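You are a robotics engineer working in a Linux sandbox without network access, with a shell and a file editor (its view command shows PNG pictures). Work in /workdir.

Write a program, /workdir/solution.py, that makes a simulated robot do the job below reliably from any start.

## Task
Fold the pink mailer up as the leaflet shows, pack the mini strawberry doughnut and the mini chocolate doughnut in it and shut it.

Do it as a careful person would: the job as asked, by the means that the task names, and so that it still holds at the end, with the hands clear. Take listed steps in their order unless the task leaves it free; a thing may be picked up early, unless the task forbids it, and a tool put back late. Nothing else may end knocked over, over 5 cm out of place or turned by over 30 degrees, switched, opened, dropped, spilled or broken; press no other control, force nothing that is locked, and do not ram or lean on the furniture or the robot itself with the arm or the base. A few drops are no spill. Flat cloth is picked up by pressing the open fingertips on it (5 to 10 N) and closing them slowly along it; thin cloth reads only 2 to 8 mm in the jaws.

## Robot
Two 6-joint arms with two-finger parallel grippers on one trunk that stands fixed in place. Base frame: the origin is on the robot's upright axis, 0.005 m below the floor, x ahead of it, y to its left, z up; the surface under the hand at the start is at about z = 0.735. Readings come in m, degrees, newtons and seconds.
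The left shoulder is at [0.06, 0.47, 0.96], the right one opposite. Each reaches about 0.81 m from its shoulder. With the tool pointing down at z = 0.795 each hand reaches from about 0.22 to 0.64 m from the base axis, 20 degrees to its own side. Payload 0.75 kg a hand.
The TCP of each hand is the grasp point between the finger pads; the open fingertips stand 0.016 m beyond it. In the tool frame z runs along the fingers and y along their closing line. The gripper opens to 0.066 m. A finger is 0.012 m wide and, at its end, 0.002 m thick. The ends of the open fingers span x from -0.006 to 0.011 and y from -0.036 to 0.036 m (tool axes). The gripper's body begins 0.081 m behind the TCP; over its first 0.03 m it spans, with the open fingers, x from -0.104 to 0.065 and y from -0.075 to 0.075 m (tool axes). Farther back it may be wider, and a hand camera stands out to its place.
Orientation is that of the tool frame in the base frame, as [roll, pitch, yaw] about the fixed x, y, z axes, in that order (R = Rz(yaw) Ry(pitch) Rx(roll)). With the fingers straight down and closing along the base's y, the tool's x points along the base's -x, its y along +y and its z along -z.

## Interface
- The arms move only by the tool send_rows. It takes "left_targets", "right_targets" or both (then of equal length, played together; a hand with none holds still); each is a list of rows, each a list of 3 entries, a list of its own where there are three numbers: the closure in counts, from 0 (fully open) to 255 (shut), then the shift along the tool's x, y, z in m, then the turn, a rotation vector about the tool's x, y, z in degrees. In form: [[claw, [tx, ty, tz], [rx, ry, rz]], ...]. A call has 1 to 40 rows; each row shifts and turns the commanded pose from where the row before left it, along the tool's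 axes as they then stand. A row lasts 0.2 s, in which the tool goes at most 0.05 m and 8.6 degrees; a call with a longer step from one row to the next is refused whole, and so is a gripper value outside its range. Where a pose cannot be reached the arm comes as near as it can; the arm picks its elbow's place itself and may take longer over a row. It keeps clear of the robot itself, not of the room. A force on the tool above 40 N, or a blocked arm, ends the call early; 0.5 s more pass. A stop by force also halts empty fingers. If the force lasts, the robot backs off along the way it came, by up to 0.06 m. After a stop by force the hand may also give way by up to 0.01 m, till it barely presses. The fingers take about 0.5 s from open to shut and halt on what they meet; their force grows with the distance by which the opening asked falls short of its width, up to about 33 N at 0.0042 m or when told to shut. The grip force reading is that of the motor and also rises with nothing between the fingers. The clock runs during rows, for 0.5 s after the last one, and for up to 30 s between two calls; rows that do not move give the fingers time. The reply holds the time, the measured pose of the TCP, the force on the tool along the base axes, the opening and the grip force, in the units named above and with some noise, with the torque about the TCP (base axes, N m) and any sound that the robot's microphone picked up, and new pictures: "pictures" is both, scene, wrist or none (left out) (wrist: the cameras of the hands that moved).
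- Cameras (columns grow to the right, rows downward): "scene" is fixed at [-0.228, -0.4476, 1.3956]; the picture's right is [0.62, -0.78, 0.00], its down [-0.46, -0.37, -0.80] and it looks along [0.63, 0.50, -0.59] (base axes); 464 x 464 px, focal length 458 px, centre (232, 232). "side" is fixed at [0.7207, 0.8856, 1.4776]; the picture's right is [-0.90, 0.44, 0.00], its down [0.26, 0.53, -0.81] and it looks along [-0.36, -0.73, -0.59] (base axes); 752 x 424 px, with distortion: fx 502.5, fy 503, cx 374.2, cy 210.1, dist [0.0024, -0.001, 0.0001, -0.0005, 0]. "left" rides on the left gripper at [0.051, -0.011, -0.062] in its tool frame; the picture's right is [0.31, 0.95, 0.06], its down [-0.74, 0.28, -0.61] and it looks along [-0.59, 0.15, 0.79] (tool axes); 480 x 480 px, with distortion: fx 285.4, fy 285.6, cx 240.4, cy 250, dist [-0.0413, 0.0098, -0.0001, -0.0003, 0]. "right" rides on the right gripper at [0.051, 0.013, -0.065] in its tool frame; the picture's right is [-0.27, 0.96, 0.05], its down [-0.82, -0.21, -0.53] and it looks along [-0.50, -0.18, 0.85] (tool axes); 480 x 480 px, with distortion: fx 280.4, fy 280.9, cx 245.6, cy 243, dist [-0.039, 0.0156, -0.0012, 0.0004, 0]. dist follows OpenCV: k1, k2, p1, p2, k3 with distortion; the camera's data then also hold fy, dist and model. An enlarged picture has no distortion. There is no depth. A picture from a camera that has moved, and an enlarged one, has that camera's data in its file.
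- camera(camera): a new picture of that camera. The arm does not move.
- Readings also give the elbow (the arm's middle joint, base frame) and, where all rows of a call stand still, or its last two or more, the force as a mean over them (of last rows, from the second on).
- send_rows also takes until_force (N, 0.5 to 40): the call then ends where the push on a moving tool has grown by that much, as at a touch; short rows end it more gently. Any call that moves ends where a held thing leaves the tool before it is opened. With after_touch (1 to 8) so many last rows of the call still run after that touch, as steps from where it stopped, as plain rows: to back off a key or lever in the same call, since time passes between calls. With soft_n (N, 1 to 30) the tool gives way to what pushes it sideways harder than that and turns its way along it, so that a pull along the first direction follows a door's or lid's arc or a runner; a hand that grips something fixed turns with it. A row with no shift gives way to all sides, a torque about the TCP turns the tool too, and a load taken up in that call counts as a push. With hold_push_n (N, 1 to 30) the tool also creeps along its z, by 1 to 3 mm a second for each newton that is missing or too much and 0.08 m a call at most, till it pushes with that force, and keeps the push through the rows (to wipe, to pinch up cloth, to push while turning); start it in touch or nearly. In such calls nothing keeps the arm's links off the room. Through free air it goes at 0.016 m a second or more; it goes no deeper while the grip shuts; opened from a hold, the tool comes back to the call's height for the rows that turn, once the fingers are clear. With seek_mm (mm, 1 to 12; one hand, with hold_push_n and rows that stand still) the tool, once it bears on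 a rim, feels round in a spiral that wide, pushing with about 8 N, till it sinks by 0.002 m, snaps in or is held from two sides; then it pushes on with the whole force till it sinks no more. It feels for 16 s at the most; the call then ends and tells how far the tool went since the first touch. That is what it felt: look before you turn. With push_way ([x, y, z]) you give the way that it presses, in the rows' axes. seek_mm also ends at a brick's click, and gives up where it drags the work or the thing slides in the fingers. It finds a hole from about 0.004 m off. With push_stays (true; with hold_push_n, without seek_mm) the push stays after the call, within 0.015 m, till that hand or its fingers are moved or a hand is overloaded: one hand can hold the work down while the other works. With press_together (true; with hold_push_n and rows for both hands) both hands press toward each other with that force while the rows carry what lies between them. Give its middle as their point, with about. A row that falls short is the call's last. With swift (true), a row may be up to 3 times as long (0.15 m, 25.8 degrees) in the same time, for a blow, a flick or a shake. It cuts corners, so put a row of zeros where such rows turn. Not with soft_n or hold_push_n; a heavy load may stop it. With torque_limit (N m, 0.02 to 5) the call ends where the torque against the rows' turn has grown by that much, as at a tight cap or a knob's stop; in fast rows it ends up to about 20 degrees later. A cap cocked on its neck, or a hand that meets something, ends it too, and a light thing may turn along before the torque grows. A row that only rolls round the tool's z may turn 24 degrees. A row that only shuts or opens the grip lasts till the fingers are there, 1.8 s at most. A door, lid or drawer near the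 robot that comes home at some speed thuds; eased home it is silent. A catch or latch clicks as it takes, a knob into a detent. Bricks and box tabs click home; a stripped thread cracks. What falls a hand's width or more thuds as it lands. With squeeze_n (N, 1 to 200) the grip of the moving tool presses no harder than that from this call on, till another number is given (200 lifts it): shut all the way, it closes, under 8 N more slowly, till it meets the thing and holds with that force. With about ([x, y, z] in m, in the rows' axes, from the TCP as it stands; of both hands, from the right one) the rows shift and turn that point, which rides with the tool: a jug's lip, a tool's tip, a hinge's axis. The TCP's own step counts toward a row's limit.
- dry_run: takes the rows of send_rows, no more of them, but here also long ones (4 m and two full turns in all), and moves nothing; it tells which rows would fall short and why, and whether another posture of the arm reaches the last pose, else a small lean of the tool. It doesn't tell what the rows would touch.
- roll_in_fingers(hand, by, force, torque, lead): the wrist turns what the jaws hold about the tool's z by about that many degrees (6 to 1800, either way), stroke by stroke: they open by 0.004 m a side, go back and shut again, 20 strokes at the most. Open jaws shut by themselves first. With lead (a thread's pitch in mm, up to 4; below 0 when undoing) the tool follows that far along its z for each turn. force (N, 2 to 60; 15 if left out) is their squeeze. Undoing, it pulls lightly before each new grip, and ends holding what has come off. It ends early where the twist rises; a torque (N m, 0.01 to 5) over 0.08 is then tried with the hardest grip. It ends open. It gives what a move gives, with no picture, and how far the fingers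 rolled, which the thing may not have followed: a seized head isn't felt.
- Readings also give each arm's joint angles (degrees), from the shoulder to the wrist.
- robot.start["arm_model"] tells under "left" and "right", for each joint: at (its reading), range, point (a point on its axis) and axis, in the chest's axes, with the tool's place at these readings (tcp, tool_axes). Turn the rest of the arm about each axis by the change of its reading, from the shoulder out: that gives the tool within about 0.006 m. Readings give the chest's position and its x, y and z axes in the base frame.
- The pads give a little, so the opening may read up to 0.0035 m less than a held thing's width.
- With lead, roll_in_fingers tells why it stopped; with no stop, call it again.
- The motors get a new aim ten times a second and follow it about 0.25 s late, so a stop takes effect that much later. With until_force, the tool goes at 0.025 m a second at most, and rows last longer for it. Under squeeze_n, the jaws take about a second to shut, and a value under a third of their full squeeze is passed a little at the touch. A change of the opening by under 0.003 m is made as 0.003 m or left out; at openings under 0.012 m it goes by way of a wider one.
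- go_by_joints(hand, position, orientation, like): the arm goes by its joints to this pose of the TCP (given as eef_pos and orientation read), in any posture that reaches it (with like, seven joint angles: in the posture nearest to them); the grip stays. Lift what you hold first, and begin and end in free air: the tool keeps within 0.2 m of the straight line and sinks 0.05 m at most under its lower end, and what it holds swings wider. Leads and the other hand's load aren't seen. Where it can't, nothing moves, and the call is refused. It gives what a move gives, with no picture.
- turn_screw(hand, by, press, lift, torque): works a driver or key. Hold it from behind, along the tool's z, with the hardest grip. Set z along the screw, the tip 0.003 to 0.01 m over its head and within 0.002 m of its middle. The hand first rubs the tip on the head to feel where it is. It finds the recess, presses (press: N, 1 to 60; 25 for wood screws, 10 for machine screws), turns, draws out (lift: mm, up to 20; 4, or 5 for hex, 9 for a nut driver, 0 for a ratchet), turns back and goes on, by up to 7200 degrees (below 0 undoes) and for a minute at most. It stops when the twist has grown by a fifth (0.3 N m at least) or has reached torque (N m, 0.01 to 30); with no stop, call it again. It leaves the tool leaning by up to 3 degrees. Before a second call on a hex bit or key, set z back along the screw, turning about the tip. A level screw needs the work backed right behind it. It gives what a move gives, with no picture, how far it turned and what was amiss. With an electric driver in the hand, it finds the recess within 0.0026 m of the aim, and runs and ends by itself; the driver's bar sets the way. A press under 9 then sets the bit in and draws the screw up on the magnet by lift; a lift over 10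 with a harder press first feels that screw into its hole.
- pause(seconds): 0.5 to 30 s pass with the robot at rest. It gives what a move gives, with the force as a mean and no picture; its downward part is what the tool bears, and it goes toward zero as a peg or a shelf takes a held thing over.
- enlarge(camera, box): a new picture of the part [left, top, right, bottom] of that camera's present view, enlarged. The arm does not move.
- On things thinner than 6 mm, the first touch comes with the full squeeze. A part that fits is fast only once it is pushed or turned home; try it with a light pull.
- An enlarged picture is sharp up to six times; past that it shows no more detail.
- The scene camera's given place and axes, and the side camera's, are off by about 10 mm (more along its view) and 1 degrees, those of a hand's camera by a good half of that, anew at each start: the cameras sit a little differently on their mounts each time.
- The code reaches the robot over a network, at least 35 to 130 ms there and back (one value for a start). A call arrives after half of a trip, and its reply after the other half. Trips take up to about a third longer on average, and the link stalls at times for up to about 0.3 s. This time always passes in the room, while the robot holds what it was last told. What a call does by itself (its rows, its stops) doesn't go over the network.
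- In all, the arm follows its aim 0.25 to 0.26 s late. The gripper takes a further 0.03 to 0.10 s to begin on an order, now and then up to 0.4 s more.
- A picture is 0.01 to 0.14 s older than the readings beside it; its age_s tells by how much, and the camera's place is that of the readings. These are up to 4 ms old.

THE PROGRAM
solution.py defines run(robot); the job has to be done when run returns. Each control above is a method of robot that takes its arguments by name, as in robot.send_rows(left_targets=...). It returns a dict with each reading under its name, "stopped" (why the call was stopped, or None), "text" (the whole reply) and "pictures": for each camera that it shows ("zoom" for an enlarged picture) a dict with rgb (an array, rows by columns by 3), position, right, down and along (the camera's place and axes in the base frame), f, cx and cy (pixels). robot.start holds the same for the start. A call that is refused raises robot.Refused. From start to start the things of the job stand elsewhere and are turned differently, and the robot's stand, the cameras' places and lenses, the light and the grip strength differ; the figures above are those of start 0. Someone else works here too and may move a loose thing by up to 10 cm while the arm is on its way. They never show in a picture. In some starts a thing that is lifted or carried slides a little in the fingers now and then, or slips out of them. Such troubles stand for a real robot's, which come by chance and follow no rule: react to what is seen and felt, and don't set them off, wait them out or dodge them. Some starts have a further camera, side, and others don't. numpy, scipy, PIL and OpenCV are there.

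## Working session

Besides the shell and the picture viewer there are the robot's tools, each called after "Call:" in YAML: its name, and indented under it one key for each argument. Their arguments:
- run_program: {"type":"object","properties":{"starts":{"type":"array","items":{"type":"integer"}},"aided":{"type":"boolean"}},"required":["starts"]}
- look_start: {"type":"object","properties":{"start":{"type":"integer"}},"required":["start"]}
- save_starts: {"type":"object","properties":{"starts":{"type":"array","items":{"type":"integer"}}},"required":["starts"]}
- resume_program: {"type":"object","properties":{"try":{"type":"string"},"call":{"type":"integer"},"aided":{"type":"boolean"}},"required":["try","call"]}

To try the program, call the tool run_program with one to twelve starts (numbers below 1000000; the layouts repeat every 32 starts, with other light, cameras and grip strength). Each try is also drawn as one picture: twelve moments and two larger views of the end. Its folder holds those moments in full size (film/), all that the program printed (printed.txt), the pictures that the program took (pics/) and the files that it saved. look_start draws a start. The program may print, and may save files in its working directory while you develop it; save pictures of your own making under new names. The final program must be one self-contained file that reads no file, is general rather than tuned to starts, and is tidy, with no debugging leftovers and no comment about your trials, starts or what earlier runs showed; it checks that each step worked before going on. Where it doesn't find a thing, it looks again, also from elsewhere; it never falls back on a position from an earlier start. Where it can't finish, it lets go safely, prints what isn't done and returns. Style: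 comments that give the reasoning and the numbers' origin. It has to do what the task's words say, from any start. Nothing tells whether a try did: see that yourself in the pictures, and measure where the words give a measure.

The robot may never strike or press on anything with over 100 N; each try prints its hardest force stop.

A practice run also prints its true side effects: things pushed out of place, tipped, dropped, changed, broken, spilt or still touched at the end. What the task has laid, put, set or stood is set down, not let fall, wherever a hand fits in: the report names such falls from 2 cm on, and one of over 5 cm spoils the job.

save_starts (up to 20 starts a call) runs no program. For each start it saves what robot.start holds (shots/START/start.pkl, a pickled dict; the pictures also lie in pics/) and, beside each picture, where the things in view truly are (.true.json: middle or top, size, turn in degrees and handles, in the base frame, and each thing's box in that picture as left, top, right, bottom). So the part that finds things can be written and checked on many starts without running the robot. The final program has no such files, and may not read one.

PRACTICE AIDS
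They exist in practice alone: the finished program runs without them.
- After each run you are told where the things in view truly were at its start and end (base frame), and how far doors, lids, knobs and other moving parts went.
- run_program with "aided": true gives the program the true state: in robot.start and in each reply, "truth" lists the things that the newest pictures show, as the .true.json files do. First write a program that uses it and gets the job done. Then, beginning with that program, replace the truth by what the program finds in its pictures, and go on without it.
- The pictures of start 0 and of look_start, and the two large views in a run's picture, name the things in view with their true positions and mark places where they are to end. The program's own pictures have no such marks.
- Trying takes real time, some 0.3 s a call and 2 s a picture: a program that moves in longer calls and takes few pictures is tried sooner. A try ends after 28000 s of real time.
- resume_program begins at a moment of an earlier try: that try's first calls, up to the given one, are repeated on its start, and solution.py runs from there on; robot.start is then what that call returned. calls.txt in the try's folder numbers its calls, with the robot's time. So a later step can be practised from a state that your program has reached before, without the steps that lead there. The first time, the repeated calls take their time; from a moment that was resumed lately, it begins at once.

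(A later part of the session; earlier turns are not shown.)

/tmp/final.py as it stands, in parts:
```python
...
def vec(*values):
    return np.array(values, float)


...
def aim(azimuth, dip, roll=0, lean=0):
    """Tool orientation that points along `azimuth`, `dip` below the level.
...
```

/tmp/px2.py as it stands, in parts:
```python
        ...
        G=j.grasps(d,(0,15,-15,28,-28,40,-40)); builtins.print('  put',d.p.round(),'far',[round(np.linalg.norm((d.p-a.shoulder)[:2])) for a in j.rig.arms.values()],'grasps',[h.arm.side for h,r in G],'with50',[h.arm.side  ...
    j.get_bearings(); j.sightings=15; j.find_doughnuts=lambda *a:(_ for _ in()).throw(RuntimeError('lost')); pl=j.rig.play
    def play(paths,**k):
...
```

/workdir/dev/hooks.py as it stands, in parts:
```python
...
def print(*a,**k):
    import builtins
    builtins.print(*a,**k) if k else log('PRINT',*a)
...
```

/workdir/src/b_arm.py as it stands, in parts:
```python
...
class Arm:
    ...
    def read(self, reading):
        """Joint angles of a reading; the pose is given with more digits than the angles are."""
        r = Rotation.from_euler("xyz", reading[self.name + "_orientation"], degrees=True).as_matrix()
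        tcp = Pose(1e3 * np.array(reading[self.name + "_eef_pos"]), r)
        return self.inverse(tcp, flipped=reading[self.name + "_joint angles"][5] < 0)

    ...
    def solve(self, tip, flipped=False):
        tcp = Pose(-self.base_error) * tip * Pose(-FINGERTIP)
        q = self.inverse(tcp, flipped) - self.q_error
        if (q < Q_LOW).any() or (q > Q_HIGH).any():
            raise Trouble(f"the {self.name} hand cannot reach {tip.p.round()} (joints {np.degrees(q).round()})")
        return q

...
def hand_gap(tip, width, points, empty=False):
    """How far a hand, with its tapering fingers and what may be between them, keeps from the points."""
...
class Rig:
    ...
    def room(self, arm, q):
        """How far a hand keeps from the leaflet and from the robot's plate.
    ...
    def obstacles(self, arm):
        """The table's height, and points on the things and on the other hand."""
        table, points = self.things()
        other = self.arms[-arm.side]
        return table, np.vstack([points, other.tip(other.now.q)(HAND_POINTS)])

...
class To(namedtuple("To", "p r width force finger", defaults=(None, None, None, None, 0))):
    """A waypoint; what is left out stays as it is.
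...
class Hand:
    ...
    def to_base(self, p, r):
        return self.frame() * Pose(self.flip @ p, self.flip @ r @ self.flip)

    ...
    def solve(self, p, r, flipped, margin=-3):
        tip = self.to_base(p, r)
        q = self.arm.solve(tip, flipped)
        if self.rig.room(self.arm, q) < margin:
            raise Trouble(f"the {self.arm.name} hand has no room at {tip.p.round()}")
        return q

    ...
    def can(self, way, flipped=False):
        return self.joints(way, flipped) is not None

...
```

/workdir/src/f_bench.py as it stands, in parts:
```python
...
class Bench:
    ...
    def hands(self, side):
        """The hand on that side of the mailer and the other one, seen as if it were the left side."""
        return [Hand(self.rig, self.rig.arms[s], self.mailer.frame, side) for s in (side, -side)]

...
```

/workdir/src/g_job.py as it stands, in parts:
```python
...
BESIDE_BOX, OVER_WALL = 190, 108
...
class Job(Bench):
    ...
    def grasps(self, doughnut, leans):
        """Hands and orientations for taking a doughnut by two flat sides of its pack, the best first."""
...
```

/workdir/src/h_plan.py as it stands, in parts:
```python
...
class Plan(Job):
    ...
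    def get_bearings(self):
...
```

```bash
cd /workdir; cp -r src keep/src078; grep PRINT runs/078_*/log.txt | cut -c1-160; dev/lg 078 197 | sed -n '/SAVED box/,$p' | grep -v lead | cut -c1-150 | head -40; pgrep -f planx.py | wc -l; cat /tmp/p1 /tmp/p2 | grep -c '^[0-9]'; cat /tmp/p1 /tmp/p2 | grep -B1 '^ ' | sed 's/slide\[[^]]*\]/s/g; s/place //; s/side //' | cut -c1-200
```

```text
runs/078_start195/log.txt:PRINT Trying again: a doughnut has been missed or has slipped
runs/078_start202/log.txt:PRINT Trying again: a doughnut has been moved
SAVED box 502
nut [233 379] [233 379 96]
under [0 -1]
 picked#513 e[2 -1 -1] w50.5
pack#517 0.80 (369.8 -46.1 -2.5) flap=-0 Lo=84 Lt=86
pack#519 0.71 (370.7 -46.2 -2.8) 
 in#520 e[3 -2 4] w50.4
pack#527 0.84 (368.9 -46.7 -2.6) flap=2
inside [5 36] true
nut [580 -180] [579 -180 108]
under [-1 -1]
 picked#543 e[1 -3 2] w50.4
pack#546 0.89 (370.1 -47.1 -2.3) Lo=89
pack#548 0.77 (369.4 -47.7 -2.3) flap=1
 in#549 e[-1 2 -0] w50.4
pack#556 0.83 (366.9 -45.5 -2.6) Li=94 Rt=83
inside [5 36] [-4 -41] true
SAVED packed 561
hold_front#567 0.82 (363.6 -41.9 -0.6) front=90 Lo=84
 flap#573 e[0 -1 2] w1.8
fold_flap#580 0.75 (363.9 -43.1 -0.2) flap=69 Lo=82 Rw=-4
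 round#585 e[4 1 -3] w0.0
fold_wing#592 0.79 (362.6 -43.0 -0.2) lid=-1 Rw=101
hold_front#599 0.88 (363.0 -42.8 -0.2) front=90 Rt=83
hold_front#605 0.88 (357.2 -46.8 0.9) Lo=89
 round#610 e[3 1 -0] w0.0
fold_wing#617 0.89 (356.8 -47.8 -0.2) lid=0 Lfe=93 Lw=101
SAVED wings 617
tuck#624 0.90 (361.3 -48.1 2.0) Li=96
shut_lid#628 0.90 (358.8 -47.6 1.7) 
shut_lid#643 0.78 (364.1 -47.1 3.3) back=90 lid=66 flap=107
shut_lid#653 0.86 (362.9 -47.2 3.0) lid=92 flap=89 Lo=89 Ro=89
SAVED end 653
 end#653
2
557
504 l[686 -178] -12 b[388 -124 -15] [366 -30] -1 s [426 -400]>[440 -400] ! there is no room within reach to put a doughnu 
    pack_one:230<achieve:37<pack_doughnuts:249 lost
--
586 l[665 189] 7 b[355 192  5] [360 30] 1 s ! there is no room within reach to put a doughnu 
    pack_one:230<achieve:37<pack_doughnuts:249 lost
--
690 l[468 -321] -33 b[252 -127 -31] [354 30] 1 [524 54]>[580 60] s [579 60]>[570 70] [571 70]>[570 70] [567 71]>[570 70] [571 71]>[570 70] [569 68]>[570 70] [569 72]>[570 70] [568 70]>[570 70] [570 71
    achieve:43<pack_doughnuts:249 it is not so that both doughnuts are in the box
--
694 l[630 -194] -15 b[340 -92 -14] [354 -30] -1 s ! there is no room within reach to put a doughnu 
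    pack_one:230<achieve:37<pack_doughnuts:249 lost
--
706 l[531 424] 11 b[276 198 26] [354 45] -1 [506 -44]>[600 -30] s [599 -31]>[560 -40] [559 -41]>[560 -40] [559 -40]>[560 -40] [560 -40]>[560 -40] [560 -37]>[560 -40] [559 -41]>[560 -40] [561 -43]>[560
    achieve:43<pack_doughnuts:249 it is not so that both doughnuts are in the box
--
744 l[668 246] 14 b[381 114 12] [360 45] 1 s ! there is no room within reach to put a doughnu 
    pack_one:230<achieve:37<pack_doughnuts:249 lost
--
790 l[663 -17] 5 b[352 11  8] [354  0] 1 s [323 311]>[430 360] [521 -262]>[400 -270] [399 -271]>[400 -270] [400 -267]>[400 -270] [401 -270]>[400 -270] [399 -268]>[400 -270] [399 -273]>[400 -270] [399 
    achieve:43<pack_doughnuts:249 it is not so that both doughnuts are in the box
--
900 l[678 -211] -15 b[386 -132 -14] [366 -45] -1 s [416 -411]>[440 -410] ! there is no room within reach to put a doughnu 
    pack_one:230<achieve:37<pack_doughnuts:249 lost
--
956 l[557 -283] -12 b[285 -186 -10] [360 -45] 1 [409 45]>[590 50] s [589 52]>[560 50] [560 50]>[560 50] [562 51]>[560 50] [562 53]>[560 50] [561 52]>[560 50] [559 50]>[560 50] [561 51]>[560 50] [562 5
    achieve:43<pack_doughnuts:249 it is not so that both doughnuts are in the box
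--
507 l[482 297] 30 b[255 121 32] [354 -30] -1 [531 -24]>[590 -30] s [362 387]>[360 400] [590 -29]>[580 -40] [578 -39]>[580 -40] [582 -40]>[580 -40] [580 -36]>[580 -40] [578 -40]>[580 -40] [581 -40]>[58
    achieve:43<pack_doughnuts:249 it is not so that both doughnuts are in the box
--
671 l[549 307] 13 b[273 205 13] [360 45] -1 ! there is no room within reach to put a doughnu ! the right hand cannot reach [380 90 805] ( ! it is not so that the blank is at the work pla ! the left ha
    move_one:144<achieve:37<clear_the_way:149<slide:155<achieve:37<set_out:162 lost
--
857 l[488 -292] -34 b[255 -126 -31] [354 30] 1 [466 94]>[590 60] s [593 60]>[570 70] [570 69]>[570 70] [569 69]>[570 70] [571 70]>[570 70] [571 73]>[570 70] [569 70]>[570 70] [567 69]>[570 70] [569 70
    achieve:43<pack_doughnuts:249 it is not so that both doughnuts are in the box
--
875 l[566 253] 11 b[284 198  6] [354 45] -1 [398 -32]>[580 -110] s [404 417]>[430 420] BRINK-27 [432 420]>[400 310] [399 312]>[400 310] [401 307]>[400 310] [399 310]>[400 310] [398 311]>[400 310] [401
    achieve:43<pack_doughnuts:249 it is not so that both doughnuts are in the box
```

```bash
cd /workdir; pkill -f planx.py; export OMP_NUM_THREADS=1; python3 - <<'E'
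s=open('/workdir/dev/planx.py').read()
s=s.replace("    j.get_bearings();","""    cnt=[0]
    def pk(d,v,pk=pk):
        r=pk(d,v)
        if not r:
            G=j.grasps(d,[15]); builtins.print('  pack',d.p.round(),'box',j.mailer.place.round(),'grasps',[h.arm.side for h,r in G],'all',[h.arm.side for h,r in j.grasps(d,(0,15,-15,28,-28,40,-40))])
            for sd in(1,-1):
                h=j.hands(sd)[0]; w=To(vec(-15,BESIDE_BOX,18),aim(-90,90,90,15))
                try: q=h.arm.solve(h.to_base(w.p,w.r)); builtins.print('     beside',sd,h.can(w),np.degrees(q).round(),'room %.0f'%j.rig.room(h.arm,q),'gap %.0f'%hand_gap(h.to_base(w.p,w.r),54,j.rig.obstacles(h.arm)[1]))
                except Trouble as e: builtins.print('     ',e)
            cnt[0]+=1
            if cnt[0]>1: raise RuntimeError('stop')
        return r
    def pa(d,sp,pa=pa):
        try: pa(d,sp)
        except Trouble: builtins.print('  put',d.p.round(),'far',[round(np.linalg.norm((d.p-a.shoulder)[:2])) for a in j.rig.arms.values()],len(j.grasps(d,(0,15,-15,28,-28,40,-40))),len(j.grasps(d,(49,-49))),len(sp)); raise
    j.get_bearings();""")
open('/tmp/px2.py','w').write(s)
E
(DRAW=1 timeout 570 python3 /tmp/px2.py 690 706 956 507 857 790 > /tmp/a1 & timeout 570 python3 /tmp/px2.py 875 504 586 694 744 900 671 > /tmp/a2; wait); cat /tmp/a1 /tmp/a2 | grep -v '^\[' | grep -v achieve | cut -c1-180
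```

```text
  pack [579.  60. 726.] box [355.  19. 726.  -0.] grasps [] all [1, 1, 1, 1, 1, 1]
     beside 1 True [-49.  25. 123.  26.  26. 107.] room 13 gap 27
     beside -1 True [  53.   29.  115.  -24.   29. -107.] room 16 gap 27
  pack [571.  70. 726.] box [355.  19. 726.  -0.] grasps [] all [1, 1, 1, 1, 1, 1, 1]
     beside 1 True [-49.  25. 123.  26.  26. 107.] room 13 gap 27
     beside -1 True [  53.   29.  115.  -24.   29. -107.] room 16 gap 27
690 l[468 -321] -33 b[252 -127 -31] place [354 30] side 1 [524 54]>[580 60] slide[8 157 31] [579 60]>[570 70] 
  pack [599. -31. 724.] box [359.  48. 724.  -0.] grasps [] all [-1, -1, -1, -1, -1, -1]
     beside 1 True [-46.  25. 126.  32.  19. 107.] room 20 gap 27
     beside -1 True [  55.   33.  108.  -24.   34. -107.] room 20 gap 27
  pack [559. -41. 724.] box [359.  48. 724.  -0.] grasps [] all [-1, -1, -1, -1, -1, -1, -1, -1, -1, -1, -1, -1, -1, -1]
     beside 1 True [-46.  25. 126.  32.  19. 107.] room 20 gap 27
     beside -1 True [  55.   33.  108.  -24.   34. -107.] room 20 gap 27
706 l[531 424] 11 b[276 198 26] place [354 45] side -1 [506 -44]>[600 -30] slide[ 0 -153 -26] [599 -31]>[560 -40] 
  pack [589.  52. 731.] box [357. -38. 731.   2.] grasps [] all [1, 1, 1, 1, 1, 1, 1, 1, 1, 1, 1, 1, 1, 1, 1, 1, 1]
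     beside 1 True [-56.  29. 111.  24.  31. 106.] room 19 gap 27
     beside -1 True [  46.   24.  125.  -26.   22. -114.] room 24 gap 27
  pack [560.  50. 731.] box [357. -38. 731.   2.] grasps [] all [1, 1, 1, 1, 1, 1, 1, 1, 1, 1]
     beside 1 True [-56.  29. 111.  24.  31. 106.] room 19 gap 27
     beside -1 True [  46.   24.  125.  -26.   22. -114.] room 24 gap 27
956 l[557 -283] -12 b[285 -186 -10] place [360 -45] side 1 [409 45]>[590 50] slide[0 141 10] [589 52]>[560 50] 
  pack [590. -29. 730.] box [359. -20. 730.   0.] grasps [] all [-1, -1, -1, -1, -1, -1, -1]
     beside 1 True [-53.  28. 114.  23.  29. 108.] room 20 gap 27
     beside -1 True [  49.   25.  122.  -26.   26. -109.] room 19 gap 27
  pack [578. -39. 730.] box [359. -20. 730.   0.] grasps [] all [-1, -1, -1, -1, -1, -1, -1, -1, -1, -1, -1, -1]
     beside 1 True [-53.  28. 114.  23.  29. 108.] room 20 gap 27
     beside -1 True [  49.   25.  122.  -26.   26. -109.] room 19 gap 27
507 l[482 297] 30 b[255 121 32] place [354 -30] side -1 [531 -24]>[590 -30] slide[ 5 -151 -32] [362 387]>[360 400] [590 -29]>[580 -40] 
  pack [593.  60. 734.] box [353.  35. 734.   1.] grasps [] all [1, 1, 1, 1, 1, 1, 1, 1, 1, 1, 1, 1]
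     beside 1 True [-48.  23. 126.  27.  25. 106.] room 12 gap 27
     beside -1 True [  54.   28.  112.  -24.   32. -107.] room 22 gap 27
  pack [570.  69. 734.] box [353.  35. 734.   1.] grasps [] all [1, 1, 1, 1, 1, 1, 1, 1, 1, 1]
     beside 1 True [-48.  23. 126.  27.  25. 106.] room 12 gap 27
     beside -1 True [  54.   28.  112.  -24.   32. -107.] room 22 gap 27
857 l[488 -292] -34 b[255 -126 -31] place [354 30] side 1 [466 94]>[590 60] slide[5 156 31] [593 60]>[570 70] 
  pack [ 521. -262.  727.] box [353.   0. 727.  -2.] grasps [-1, -1, -1, -1, -1, -1, -1, -1, -1, -1, -1, -1, -1, -1, -1, -1, -1, -1] all [-1, -1, -1, -1, -1, -1, -1, -1, -1, -1, -1
     beside 1 True [-50.  27. 118.  25.  28. 109.] room 26 gap 27
     beside -1 False [  54.   27.  120.  -25.   27. -103.] room 6 gap 27
  pack [ 399. -271.  727.] box [353.   0. 727.  -2.] grasps [-1, -1, -1, -1, -1, -1, -1, -1, -1, -1, -1, -1, -1, -1, -1, -1, -1] all [-1, -1, -1, -1, -1, -1, -1, -1, -1, -1, -1, -1
     beside 1 True [-50.  27. 118.  25.  28. 109.] room 26 gap 27
     beside -1 False [  54.   27.  120.  -25.   27. -103.] room 6 gap 27
790 l[663 -17] 5 b[352 11  8] place [354  0] side 1 slide[-42 -11 -8] [323 311]>[430 360] [521 -262]>[400 -270] 
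  pack [432. 420. 722.] box [351.  36. 722.   1.] grasps [1, 1, 1, 1, 1, 1, 1, 1, 1, 1, 1, 1, 1, 1, 1] all [1, 1, 1, 1, 1, 1, 1, 1, 1, 1, 1, 1, 1, 1, 1, 1, 1, 1, 1, 1, 1, 1, 1, 1, 
     beside 1 False [-49.  25. 126.  30.  22. 100.] room 4 gap 27
     beside -1 True [  54.   31.  112.  -23.   32. -108.] room 19 gap 27
  pack [399. 312. 722.] box [351.  36. 722.   1.] grasps [1, 1, 1, 1, 1, 1, 1, 1, 1, 1, 1, 1, 1, 1, 1, 1, 1, 1] all [1, 1, 1, 1, 1, 1, 1, 1, 1, 1, 1, 1, 1, 1, 1, 1, 1, 1, 1, 1, 1, 
     beside 1 False [-49.  25. 126.  30.  22. 100.] room 4 gap 27
     beside -1 True [  54.   31.  112.  -23.   32. -108.] room 19 gap 27
875 l[566 253] 11 b[284 198  6] place [354 45] side -1 [398 -32]>[580 -110] slide[ 0 -153  -6] [404 417]>[430 420] BRINK-27 [432 420]>[400 310] 
  pack [660.  11. 735.] box [364. -39. 735.  -1.] grasps [] all []
     beside 1 True [-53.  30. 109.  22.  34. 108.] room 29 gap 27
     beside -1 True [  47.   23.  125.  -27.   26. -110.] room 19 gap 27
  put [660.  11. 735.] far [755, 769] 0 0 60
504 l[686 -178] -12 b[388 -124 -15] place [366 -30] side -1 slide[-78 94 15] [426 -400]>[440 -400] ! there is no room within reach to put a doughnu 
  pack [649. -18. 734.] box [360.  34. 734.   0.] grasps [] all []
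     beside 1 True [-48.  23. 124.  27.  23. 107.] room 21 gap 27
     beside -1 True [  54.   30.  113.  -23.   31. -106.] room 16 gap 27
  put [649. -18. 734.] far [765, 742] 0 0 60
586 l[665 189] 7 b[355 192  5] place [360 30] side 1 slide[-45 -162  -5] ! there is no room within reach to put a doughnu 
  pack [670.  72. 729.] box [356. -26. 729.   0.] grasps [] all []
     beside 1 True [-54.  29. 113.  23.  28. 105.] room 20 gap 27
     beside -1 True [  49.   25.  122.  -28.   26. -105.] room 20 gap 27
  put [670.  72. 729.] far [729, 816] 0 0 60
694 l[630 -194] -15 b[340 -92 -14] place [354 -30] side -1 slide[-30 62 14] ! there is no room within reach to put a doughnu 
  pack [701. -45. 734.] box [365.  42. 734.  -1.] grasps [] all []
     beside 1 True [-45.  23. 124.  27.  25. 116.] room 32 gap 27
     beside -1 True [  54.   30.  109.  -21.   36. -108.] room 25 gap 27
  put [701. -45. 734.] far [822, 770] 0 0 60
744 l[668 246] 14 b[381 114 12] place [360 45] side 1 slide[-71 -69 -12] ! there is no room within reach to put a doughnu 
  pack [651.   2. 733.] box [371. -50. 733.   1.] grasps [] all []
     beside 1 True [-54.  32. 107.  21.  36. 108.] room 26 gap 27
     beside -1 True [  44.   23.  125.  -25.   23. -115.] room 32 gap 27
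  put [651.   2. 733.] far [754, 756] 0 0 60
900 l[678 -211] -15 b[386 -132 -14] place [366 -45] side -1 slide[-76 87 14] [416 -411]>[440 -410] ! there is no room within reach to put a doughnu 
  put [367. -55. 733.] far [608, 516] 132 32 0
671 l[549 307] 13 b[273 205 13] place [360 45] side -1 ! there is no room within reach to put a doughnu ! the right hand cannot reach [380 90 805] ( ! it is not so that the blank i
```

View /workdir/pics/m.png

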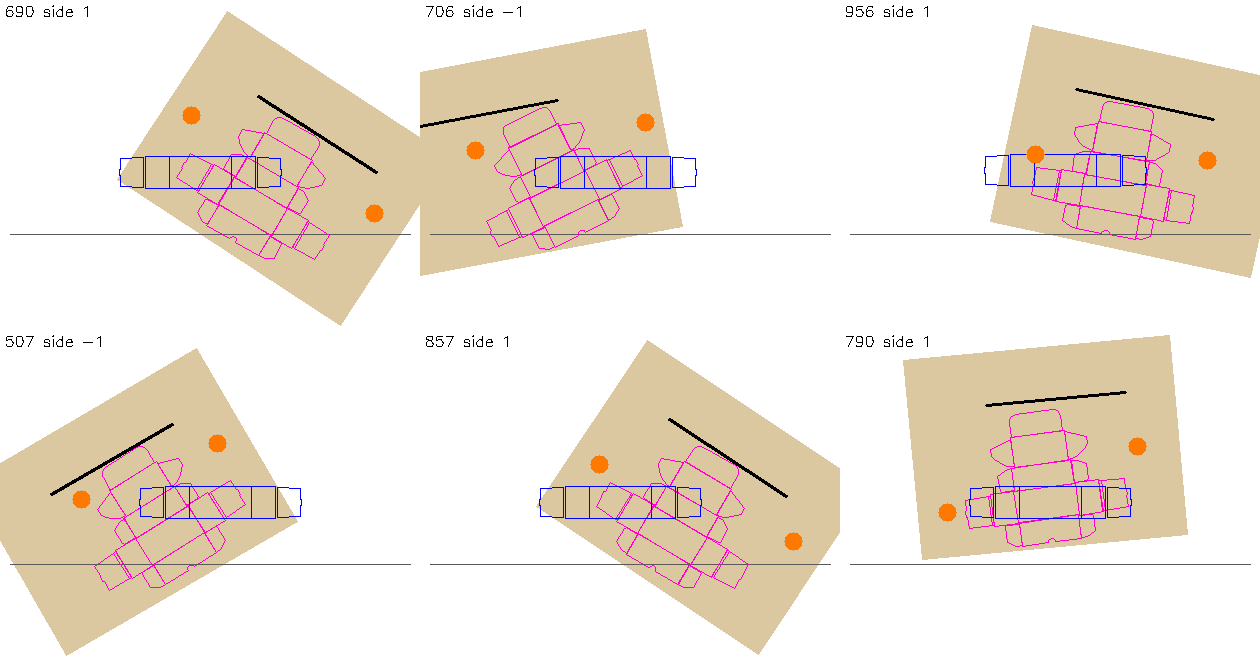

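```bash
cd /workdir && cat src/h_plan.py
```

```text
# ---------------------------------------------------------------- the order of the work

WORK_X = (354, 360, 366)  # from here on the hands clear the robot's plate, by how the arms err
# The hands' farthest points toward the leaflet, in the mailer's frame, when the walls are worked from the left.
ELBOW_ROOM = np.array([(221, 146, 70), (270, 275, 140), (229, 276, 101), (230, 368, 160), (197, 400, 125),
                       (163, -380, 156), (166, -271, 55), (168, -334, 125)], float)
NEAR_PLATE = scoop("front", 10), scoop("front", 30), wall_grip("front", 68)
BLANK_DISTANCE = cv2.distanceTransform(np.pad(CHART < 0, 100, constant_values=1).astype(np.uint8), cv2.DIST_L2, 5)


def near_blank(points, places, gap):
    """Whether points are that near the flat blank at any of the places."""
    return np.any([sample(BLANK_DISTANCE, frame_at(place).inverse()(points)[:, 1::-1] + 400, outside=1e3) < gap
                   for place in places], axis=0)


def widened(test, points):
    """The test for points that may be 9 mm off, as a doughnut is when it has been put down."""
    return np.any([test(points + 9 * way) for way in (X, -X, Y, -Y)], axis=0)


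class Plan(Job):
    """Chooses where to work, and goes through the steps, each until it is seen to be done."""

    def __init__(self, robot):
        super().__init__(robot)
        self.packed = []

    def achieve(self, what, done, act, *arguments, creases=(), tries=3):
        """Acts until done(). After a mishap the creases worked on are measured anew, with those of the lid."""
        for _ in range(tries):
            if done():
                return
            try:
                act(*arguments)
            except Trouble as trouble:
                print("Trying again:", trouble)
                self.let_go()
                self.see(*[name for name in PANELS if name in ("back", "lid", "flap", *creases)])
        if not done():
            raise Trouble("it is not so that " + what)

    def fold(self, name, least, act, *arguments):
        self.achieve(f"the crease {name} is folded", lambda: self.mailer.angles[name] > least, act, *arguments,
                     creases=[name])

    def let_go(self):
        """Frees the hands, last the one that holds the work down; a doughnut is first lowered, off the walls."""
        for arm in sorted(self.at_work, key=lambda arm: np.linalg.norm(arm.now.force)):
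            hand = self.hands(arm.side)[0]
            holds, arm.loaded = arm.loaded and hand.width() > 40, False
            if holds:
                _, v, z = hand.pose().p
                if z > 70:
                    strayed = arm.side * (self.place[1] - self.mailer.place[1])
                    hand.move_to_first([(-15, max(v, BESIDE_BOX, BESIDE_BOX + strayed), OVER_WALL)], pace=15)
                hand.shift((6 - hand.pose().p[2]) * Z, pace=5)
            self.withdraw(hand, np.clip(hand.width() + 10, 25, OPEN) if hand.width() > 0.8 else None)

    # ------------------------------------------------------------ making room

    def get_bearings(self):
        for stations in (SURVEY, SURVEY, WIDER_SURVEY + SURVEY):
            try:
                self.doughnuts = self.find_doughnuts(2, self.find_and_calibrate(stations))
                return
            except Trouble as trouble:
                print("Looking again:", trouble)
        raise Trouble("the things of the job are not found")

    def choose_place(self):
        """Keeps the hands off leaflet and plate, and moves the blank and the doughnuts no more than that needs."""
        def cost(choice):
            self.place, self.side = choice
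            room = leaflet_gap(self.rig.leaflet, frame_at(self.place)(ELBOW_ROOM * (1, self.side, 1))).min()
            parking = sum(min(self.parking(d, self.in_the_way)[1], default=1000) for d in self.doughnuts)
            hand = Hand(self.rig, self.rig.arms[self.side], lambda: frame_at(self.place), self.side)
            cramped = sum(not hand.can(way.moved(-spare * X), True) for way in NEAR_PLATE for spare in (-4, 0, 3))
            brink = self.rig.on_table(self.place[:3] + [215 * Y, -215 * Y]).min()
            return (40 * max(20 - room, 0) + 80 * cramped + 5 * max(45 - brink, 0)
                    + parking + abs(self.place[1] - y) + self.place[1]**2 / 60)

        _, y, z, _ = self.mailer.place
        places = [vec(*xy, z, 0) for xy in product(WORK_X, range(-45, 46, 15))]
        self.place, self.side = min(product(places, (1, -1)), key=cost)

    def flat_place(self):
        """The work place, drawn back as far as the flat lid needs to stay off the leaflet."""
        place = self.place.copy()
        place[0] = np.clip(self.mailer.place[0], 260, 310)
        while place[0] > 230 and leaflet_gap(self.rig.leaflet, frame_at(place)(EDGE_POINT)).min() < 15:
            place[0] -= 5
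        return place

    def lies_at(self, place, slack):
        return bool(np.all(np.abs(self.mailer.place - place) < slack * vec(8, 20, 1, 3)))

    def in_the_way(self, points):
        """Whether a doughnut there would be met by the blank or a low hand: their swept areas, widened by 35 mm."""
        def within(place, u_to, v_from, v_to):
            u, v, _ = frame_at(place).inverse()(points).T
            return (u < u_to) & (self.side * v > v_from) & (self.side * v < v_to)

        met = within(self.place, 65, -420, 420) | within(self.place, 122, -348, 348) | within(self.place, 208, 40, 262)
        if self.mailer.angles["back"] < 25:
            flat = self.flat_place()
            met |= near_blank(points, [flat], 35) | within(flat, 170, 0, 312)
        return met

    def parking(self, doughnut, blocked):
        """The free spots of the table and their costs: the way there, and more if far out or needed later."""
        spots = table_grid((440, 0, doughnut.p[2]), (180, 520), 10).reshape(-1, 3)
        far = np.linalg.norm((spots - self.nearer_arm(doughnut.p).shoulder)[:, :2], axis=1)
        free = (self.rig.on_table(spots) > 45) & (leaflet_gap(self.rig.leaflet, spots) > 42)
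        free &= ~widened(blocked, spots) & (far < 700)
        for other in self.doughnuts:
            free &= (np.linalg.norm(spots - other.p, axis=1) > 100) | (other is doughnut)
        cost = np.linalg.norm(spots - doughnut.p, axis=1) + 2 * np.maximum(far - 570, 0)
        return spots[free], (cost + 300 * widened(self.in_the_way, spots))[free]

    def look_again(self, index):
        """Takes a doughnut off the list and gives it as it lies now; it may have been moved."""
        doughnut = self.look_at_doughnut(self.doughnuts.pop(index).p)
        if not doughnut:
            raise Trouble("a doughnut is not where it was")
        return doughnut

    def one_is_lost(self):
        return len(self.doughnuts) + len(self.packed) != 2

    def move_doughnut(self, doughnut, spots, costs):
        self.put_aside(doughnut, spots[np.argsort(costs)[:60]])
        self.doughnuts.append(self.look_again(-1))
        self.watch(self.nearer_arm(self.doughnuts[-1].p))

    def clear_the_way(self, blocked):
        def troublesome():
            return [i for i, doughnut in enumerate(self.doughnuts) if blocked(doughnut.p[None])[0]]

        def move_one():
            if self.one_is_lost():
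                self.doughnuts = self.find_doughnuts(2)
            else:
                doughnut = self.look_again(troublesome()[0])
                self.move_doughnut(doughnut, *self.parking(doughnut, blocked))

        self.achieve("the doughnuts are out of the way", lambda: not (self.one_is_lost() or troublesome()),
                     move_one, tries=9)

    def set_out(self):
        def slide():
            sweep = np.linspace(self.mailer.place, flat, 8)
            self.clear_the_way(lambda points: near_blank(points, sweep, 35))
            self.see_unmoved()
            self.slide_to(flat)

        self.see()
        self.choose_place()
        flat = self.flat_place()
        self.achieve("the blank lies square before the robot", lambda: self.lies_at(flat, 2), slide, tries=5)
        if self.sightings < 12:  # the blank lay too far from one arm to calibrate it for the folding
            self.get_bearings()
            self.place[2] = self.mailer.place[2]
        self.clear_the_way(self.in_the_way)
        self.see()

    # ------------------------------------------------------------ the leaflet's steps

    def has_strayed(self):
        """Whether the box lies so far from the work place that a hand may not reach."""
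        return abs(self.mailer.place[1]) > 62 or not self.lies_at(self.place, 2)

    def fetch_back(self):
        """Drags the box by its front wall; if it lies askew, by the end that is farther from the robot's plate."""
        if self.has_strayed():
            yaw = self.mailer.place[3]
            hand = self.box_hand() if abs(yaw) < 12 else self.hands(-1 if yaw > 0 else 1)[0]
            self.hold_front(-hand.arm.side)
            self.withdraw(hand, 30)
            self.see()

    def raise_walls(self):
        def fold_wall(wall, slack):
            self.achieve("the blank is at the work place",
                         lambda: self.mailer.angles["back"] > 43 and self.lies_at(self.place, slack),
                         self.bring_to, self.place, self.side, 101, tries=4)
            self.fold_wall(wall, self.side, 137)

        self.fold("front", 66, fold_wall, "front", 1)
        self.fold("back", 58, fold_wall, "back", 2)

    def fold_ears(self):
        for side, wall in product((self.side, -self.side), ("back", "front")):
            self.fold((wall + " ear", side), 80, self.fold_ear, wall, side, 156)

    def roll_sides(self):
        angles = self.mailer.angles
        for side in (-self.side, self.side):
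            self.achieve("a side wall is locked",
                         lambda: angles["outer", side] > 72 and angles["top", side] + angles["inner", side] > 160,
                         self.roll_side, side, creases=[(name, side) for name in ("outer", "top", "inner")])

    def finish_box(self):
        def step():
            nonlocal seated
            if self.mailer.angles["back"] <= 84:
                seated = False
                self.square_up(self.side, next(pushes, 13))
            else:
                self.fetch_back()
                self.seat_tabs(self.side)
                seated = True

        pushes, seated = iter((7, 10)), False
        self.achieve("the box is square", lambda: seated and self.mailer.angles["back"] > 84, step, tries=6)

    def pack_doughnuts(self):
        """The two lie 37 mm off the middle: a finger fits between them, and beyond 52 they are under the wings."""
        def taken():
            return [self.mailer.frame().inverse()(doughnut.p)[1] for doughnut in self.packed]

        def astray():
            return [v for v in taken() if abs(v) > 52 or (abs(v) < 25 and self.doughnuts)]

        def pack_one():
            if self.one_is_lost():
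                self.packed = self.look_inside()
                self.doughnuts = self.find_doughnuts(2 - len(self.packed))
            elif self.has_strayed():
                self.fetch_back()
                self.packed = self.look_inside()
            elif astray():
                self.shove(astray()[0], np.copysign(40, astray()[0]))
                self.packed = self.look_inside()
            else:
                bring(self.look_again(0))

        def bring(doughnut):
            side = self.nearer_arm(doughnut.p).side
            if self.pack(doughnut, np.copysign(37, -taken()[0] if self.packed else side)):
                self.packed = self.look_inside()
            else:
                spots, _ = self.parking(doughnut, lambda points: np.linalg.norm(points - self.place[:3], axis=1) < 210)
                handy = self.mailer.frame()((60, 270 * side, 0))
                self.move_doughnut(doughnut, spots, np.linalg.norm(spots - handy, axis=1))

        self.achieve("both doughnuts are in the box", lambda: len(self.packed) == 2 and not astray(),
                     pack_one, tries=16)

    def fold_lid_edges(self):
        """The flap comes first, while flat wings leave the hand room. Wings under 89 degrees hit the side walls."""
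        self.fold("flap", 58, self.fold_flap, self.side)
        for side in (self.side, -self.side):
            self.fold(("wing", side), 89, self.fold_wing, side, 166)

    def close(self):
        def tuck():
            if angles["lid"] > UPRIGHT_LID and not self.flap_is_in():
                self.fold_flap(self.side)
                self.fold_lid_edges()
            self.let_go()
            self.see()
            self.fetch_back()
            self.shut_lid(self.side)

        angles = self.mailer.angles
        self.fold("lid", 78, tuck)


def run(robot):
    plan = Plan(robot)
    steps = [("finding the things", plan.get_bearings), ("making room", plan.set_out),
             ("raising the walls", plan.raise_walls), ("folding the ears", plan.fold_ears),
             ("rolling the side walls", plan.roll_sides), ("squaring the box", plan.finish_box),
             ("packing the doughnuts", plan.pack_doughnuts), ("folding flap and wings", plan.fold_lid_edges),
             ("shutting the lid", plan.close)]
    try:
        while steps:
            steps[0][1]()
            del steps[0]
    except Trouble as trouble:
        print(f"Stopped: {trouble}. Not done: {', '.join(name for name, _ in steps)}.")
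        with suppress(Trouble):
            plan.let_go()
```

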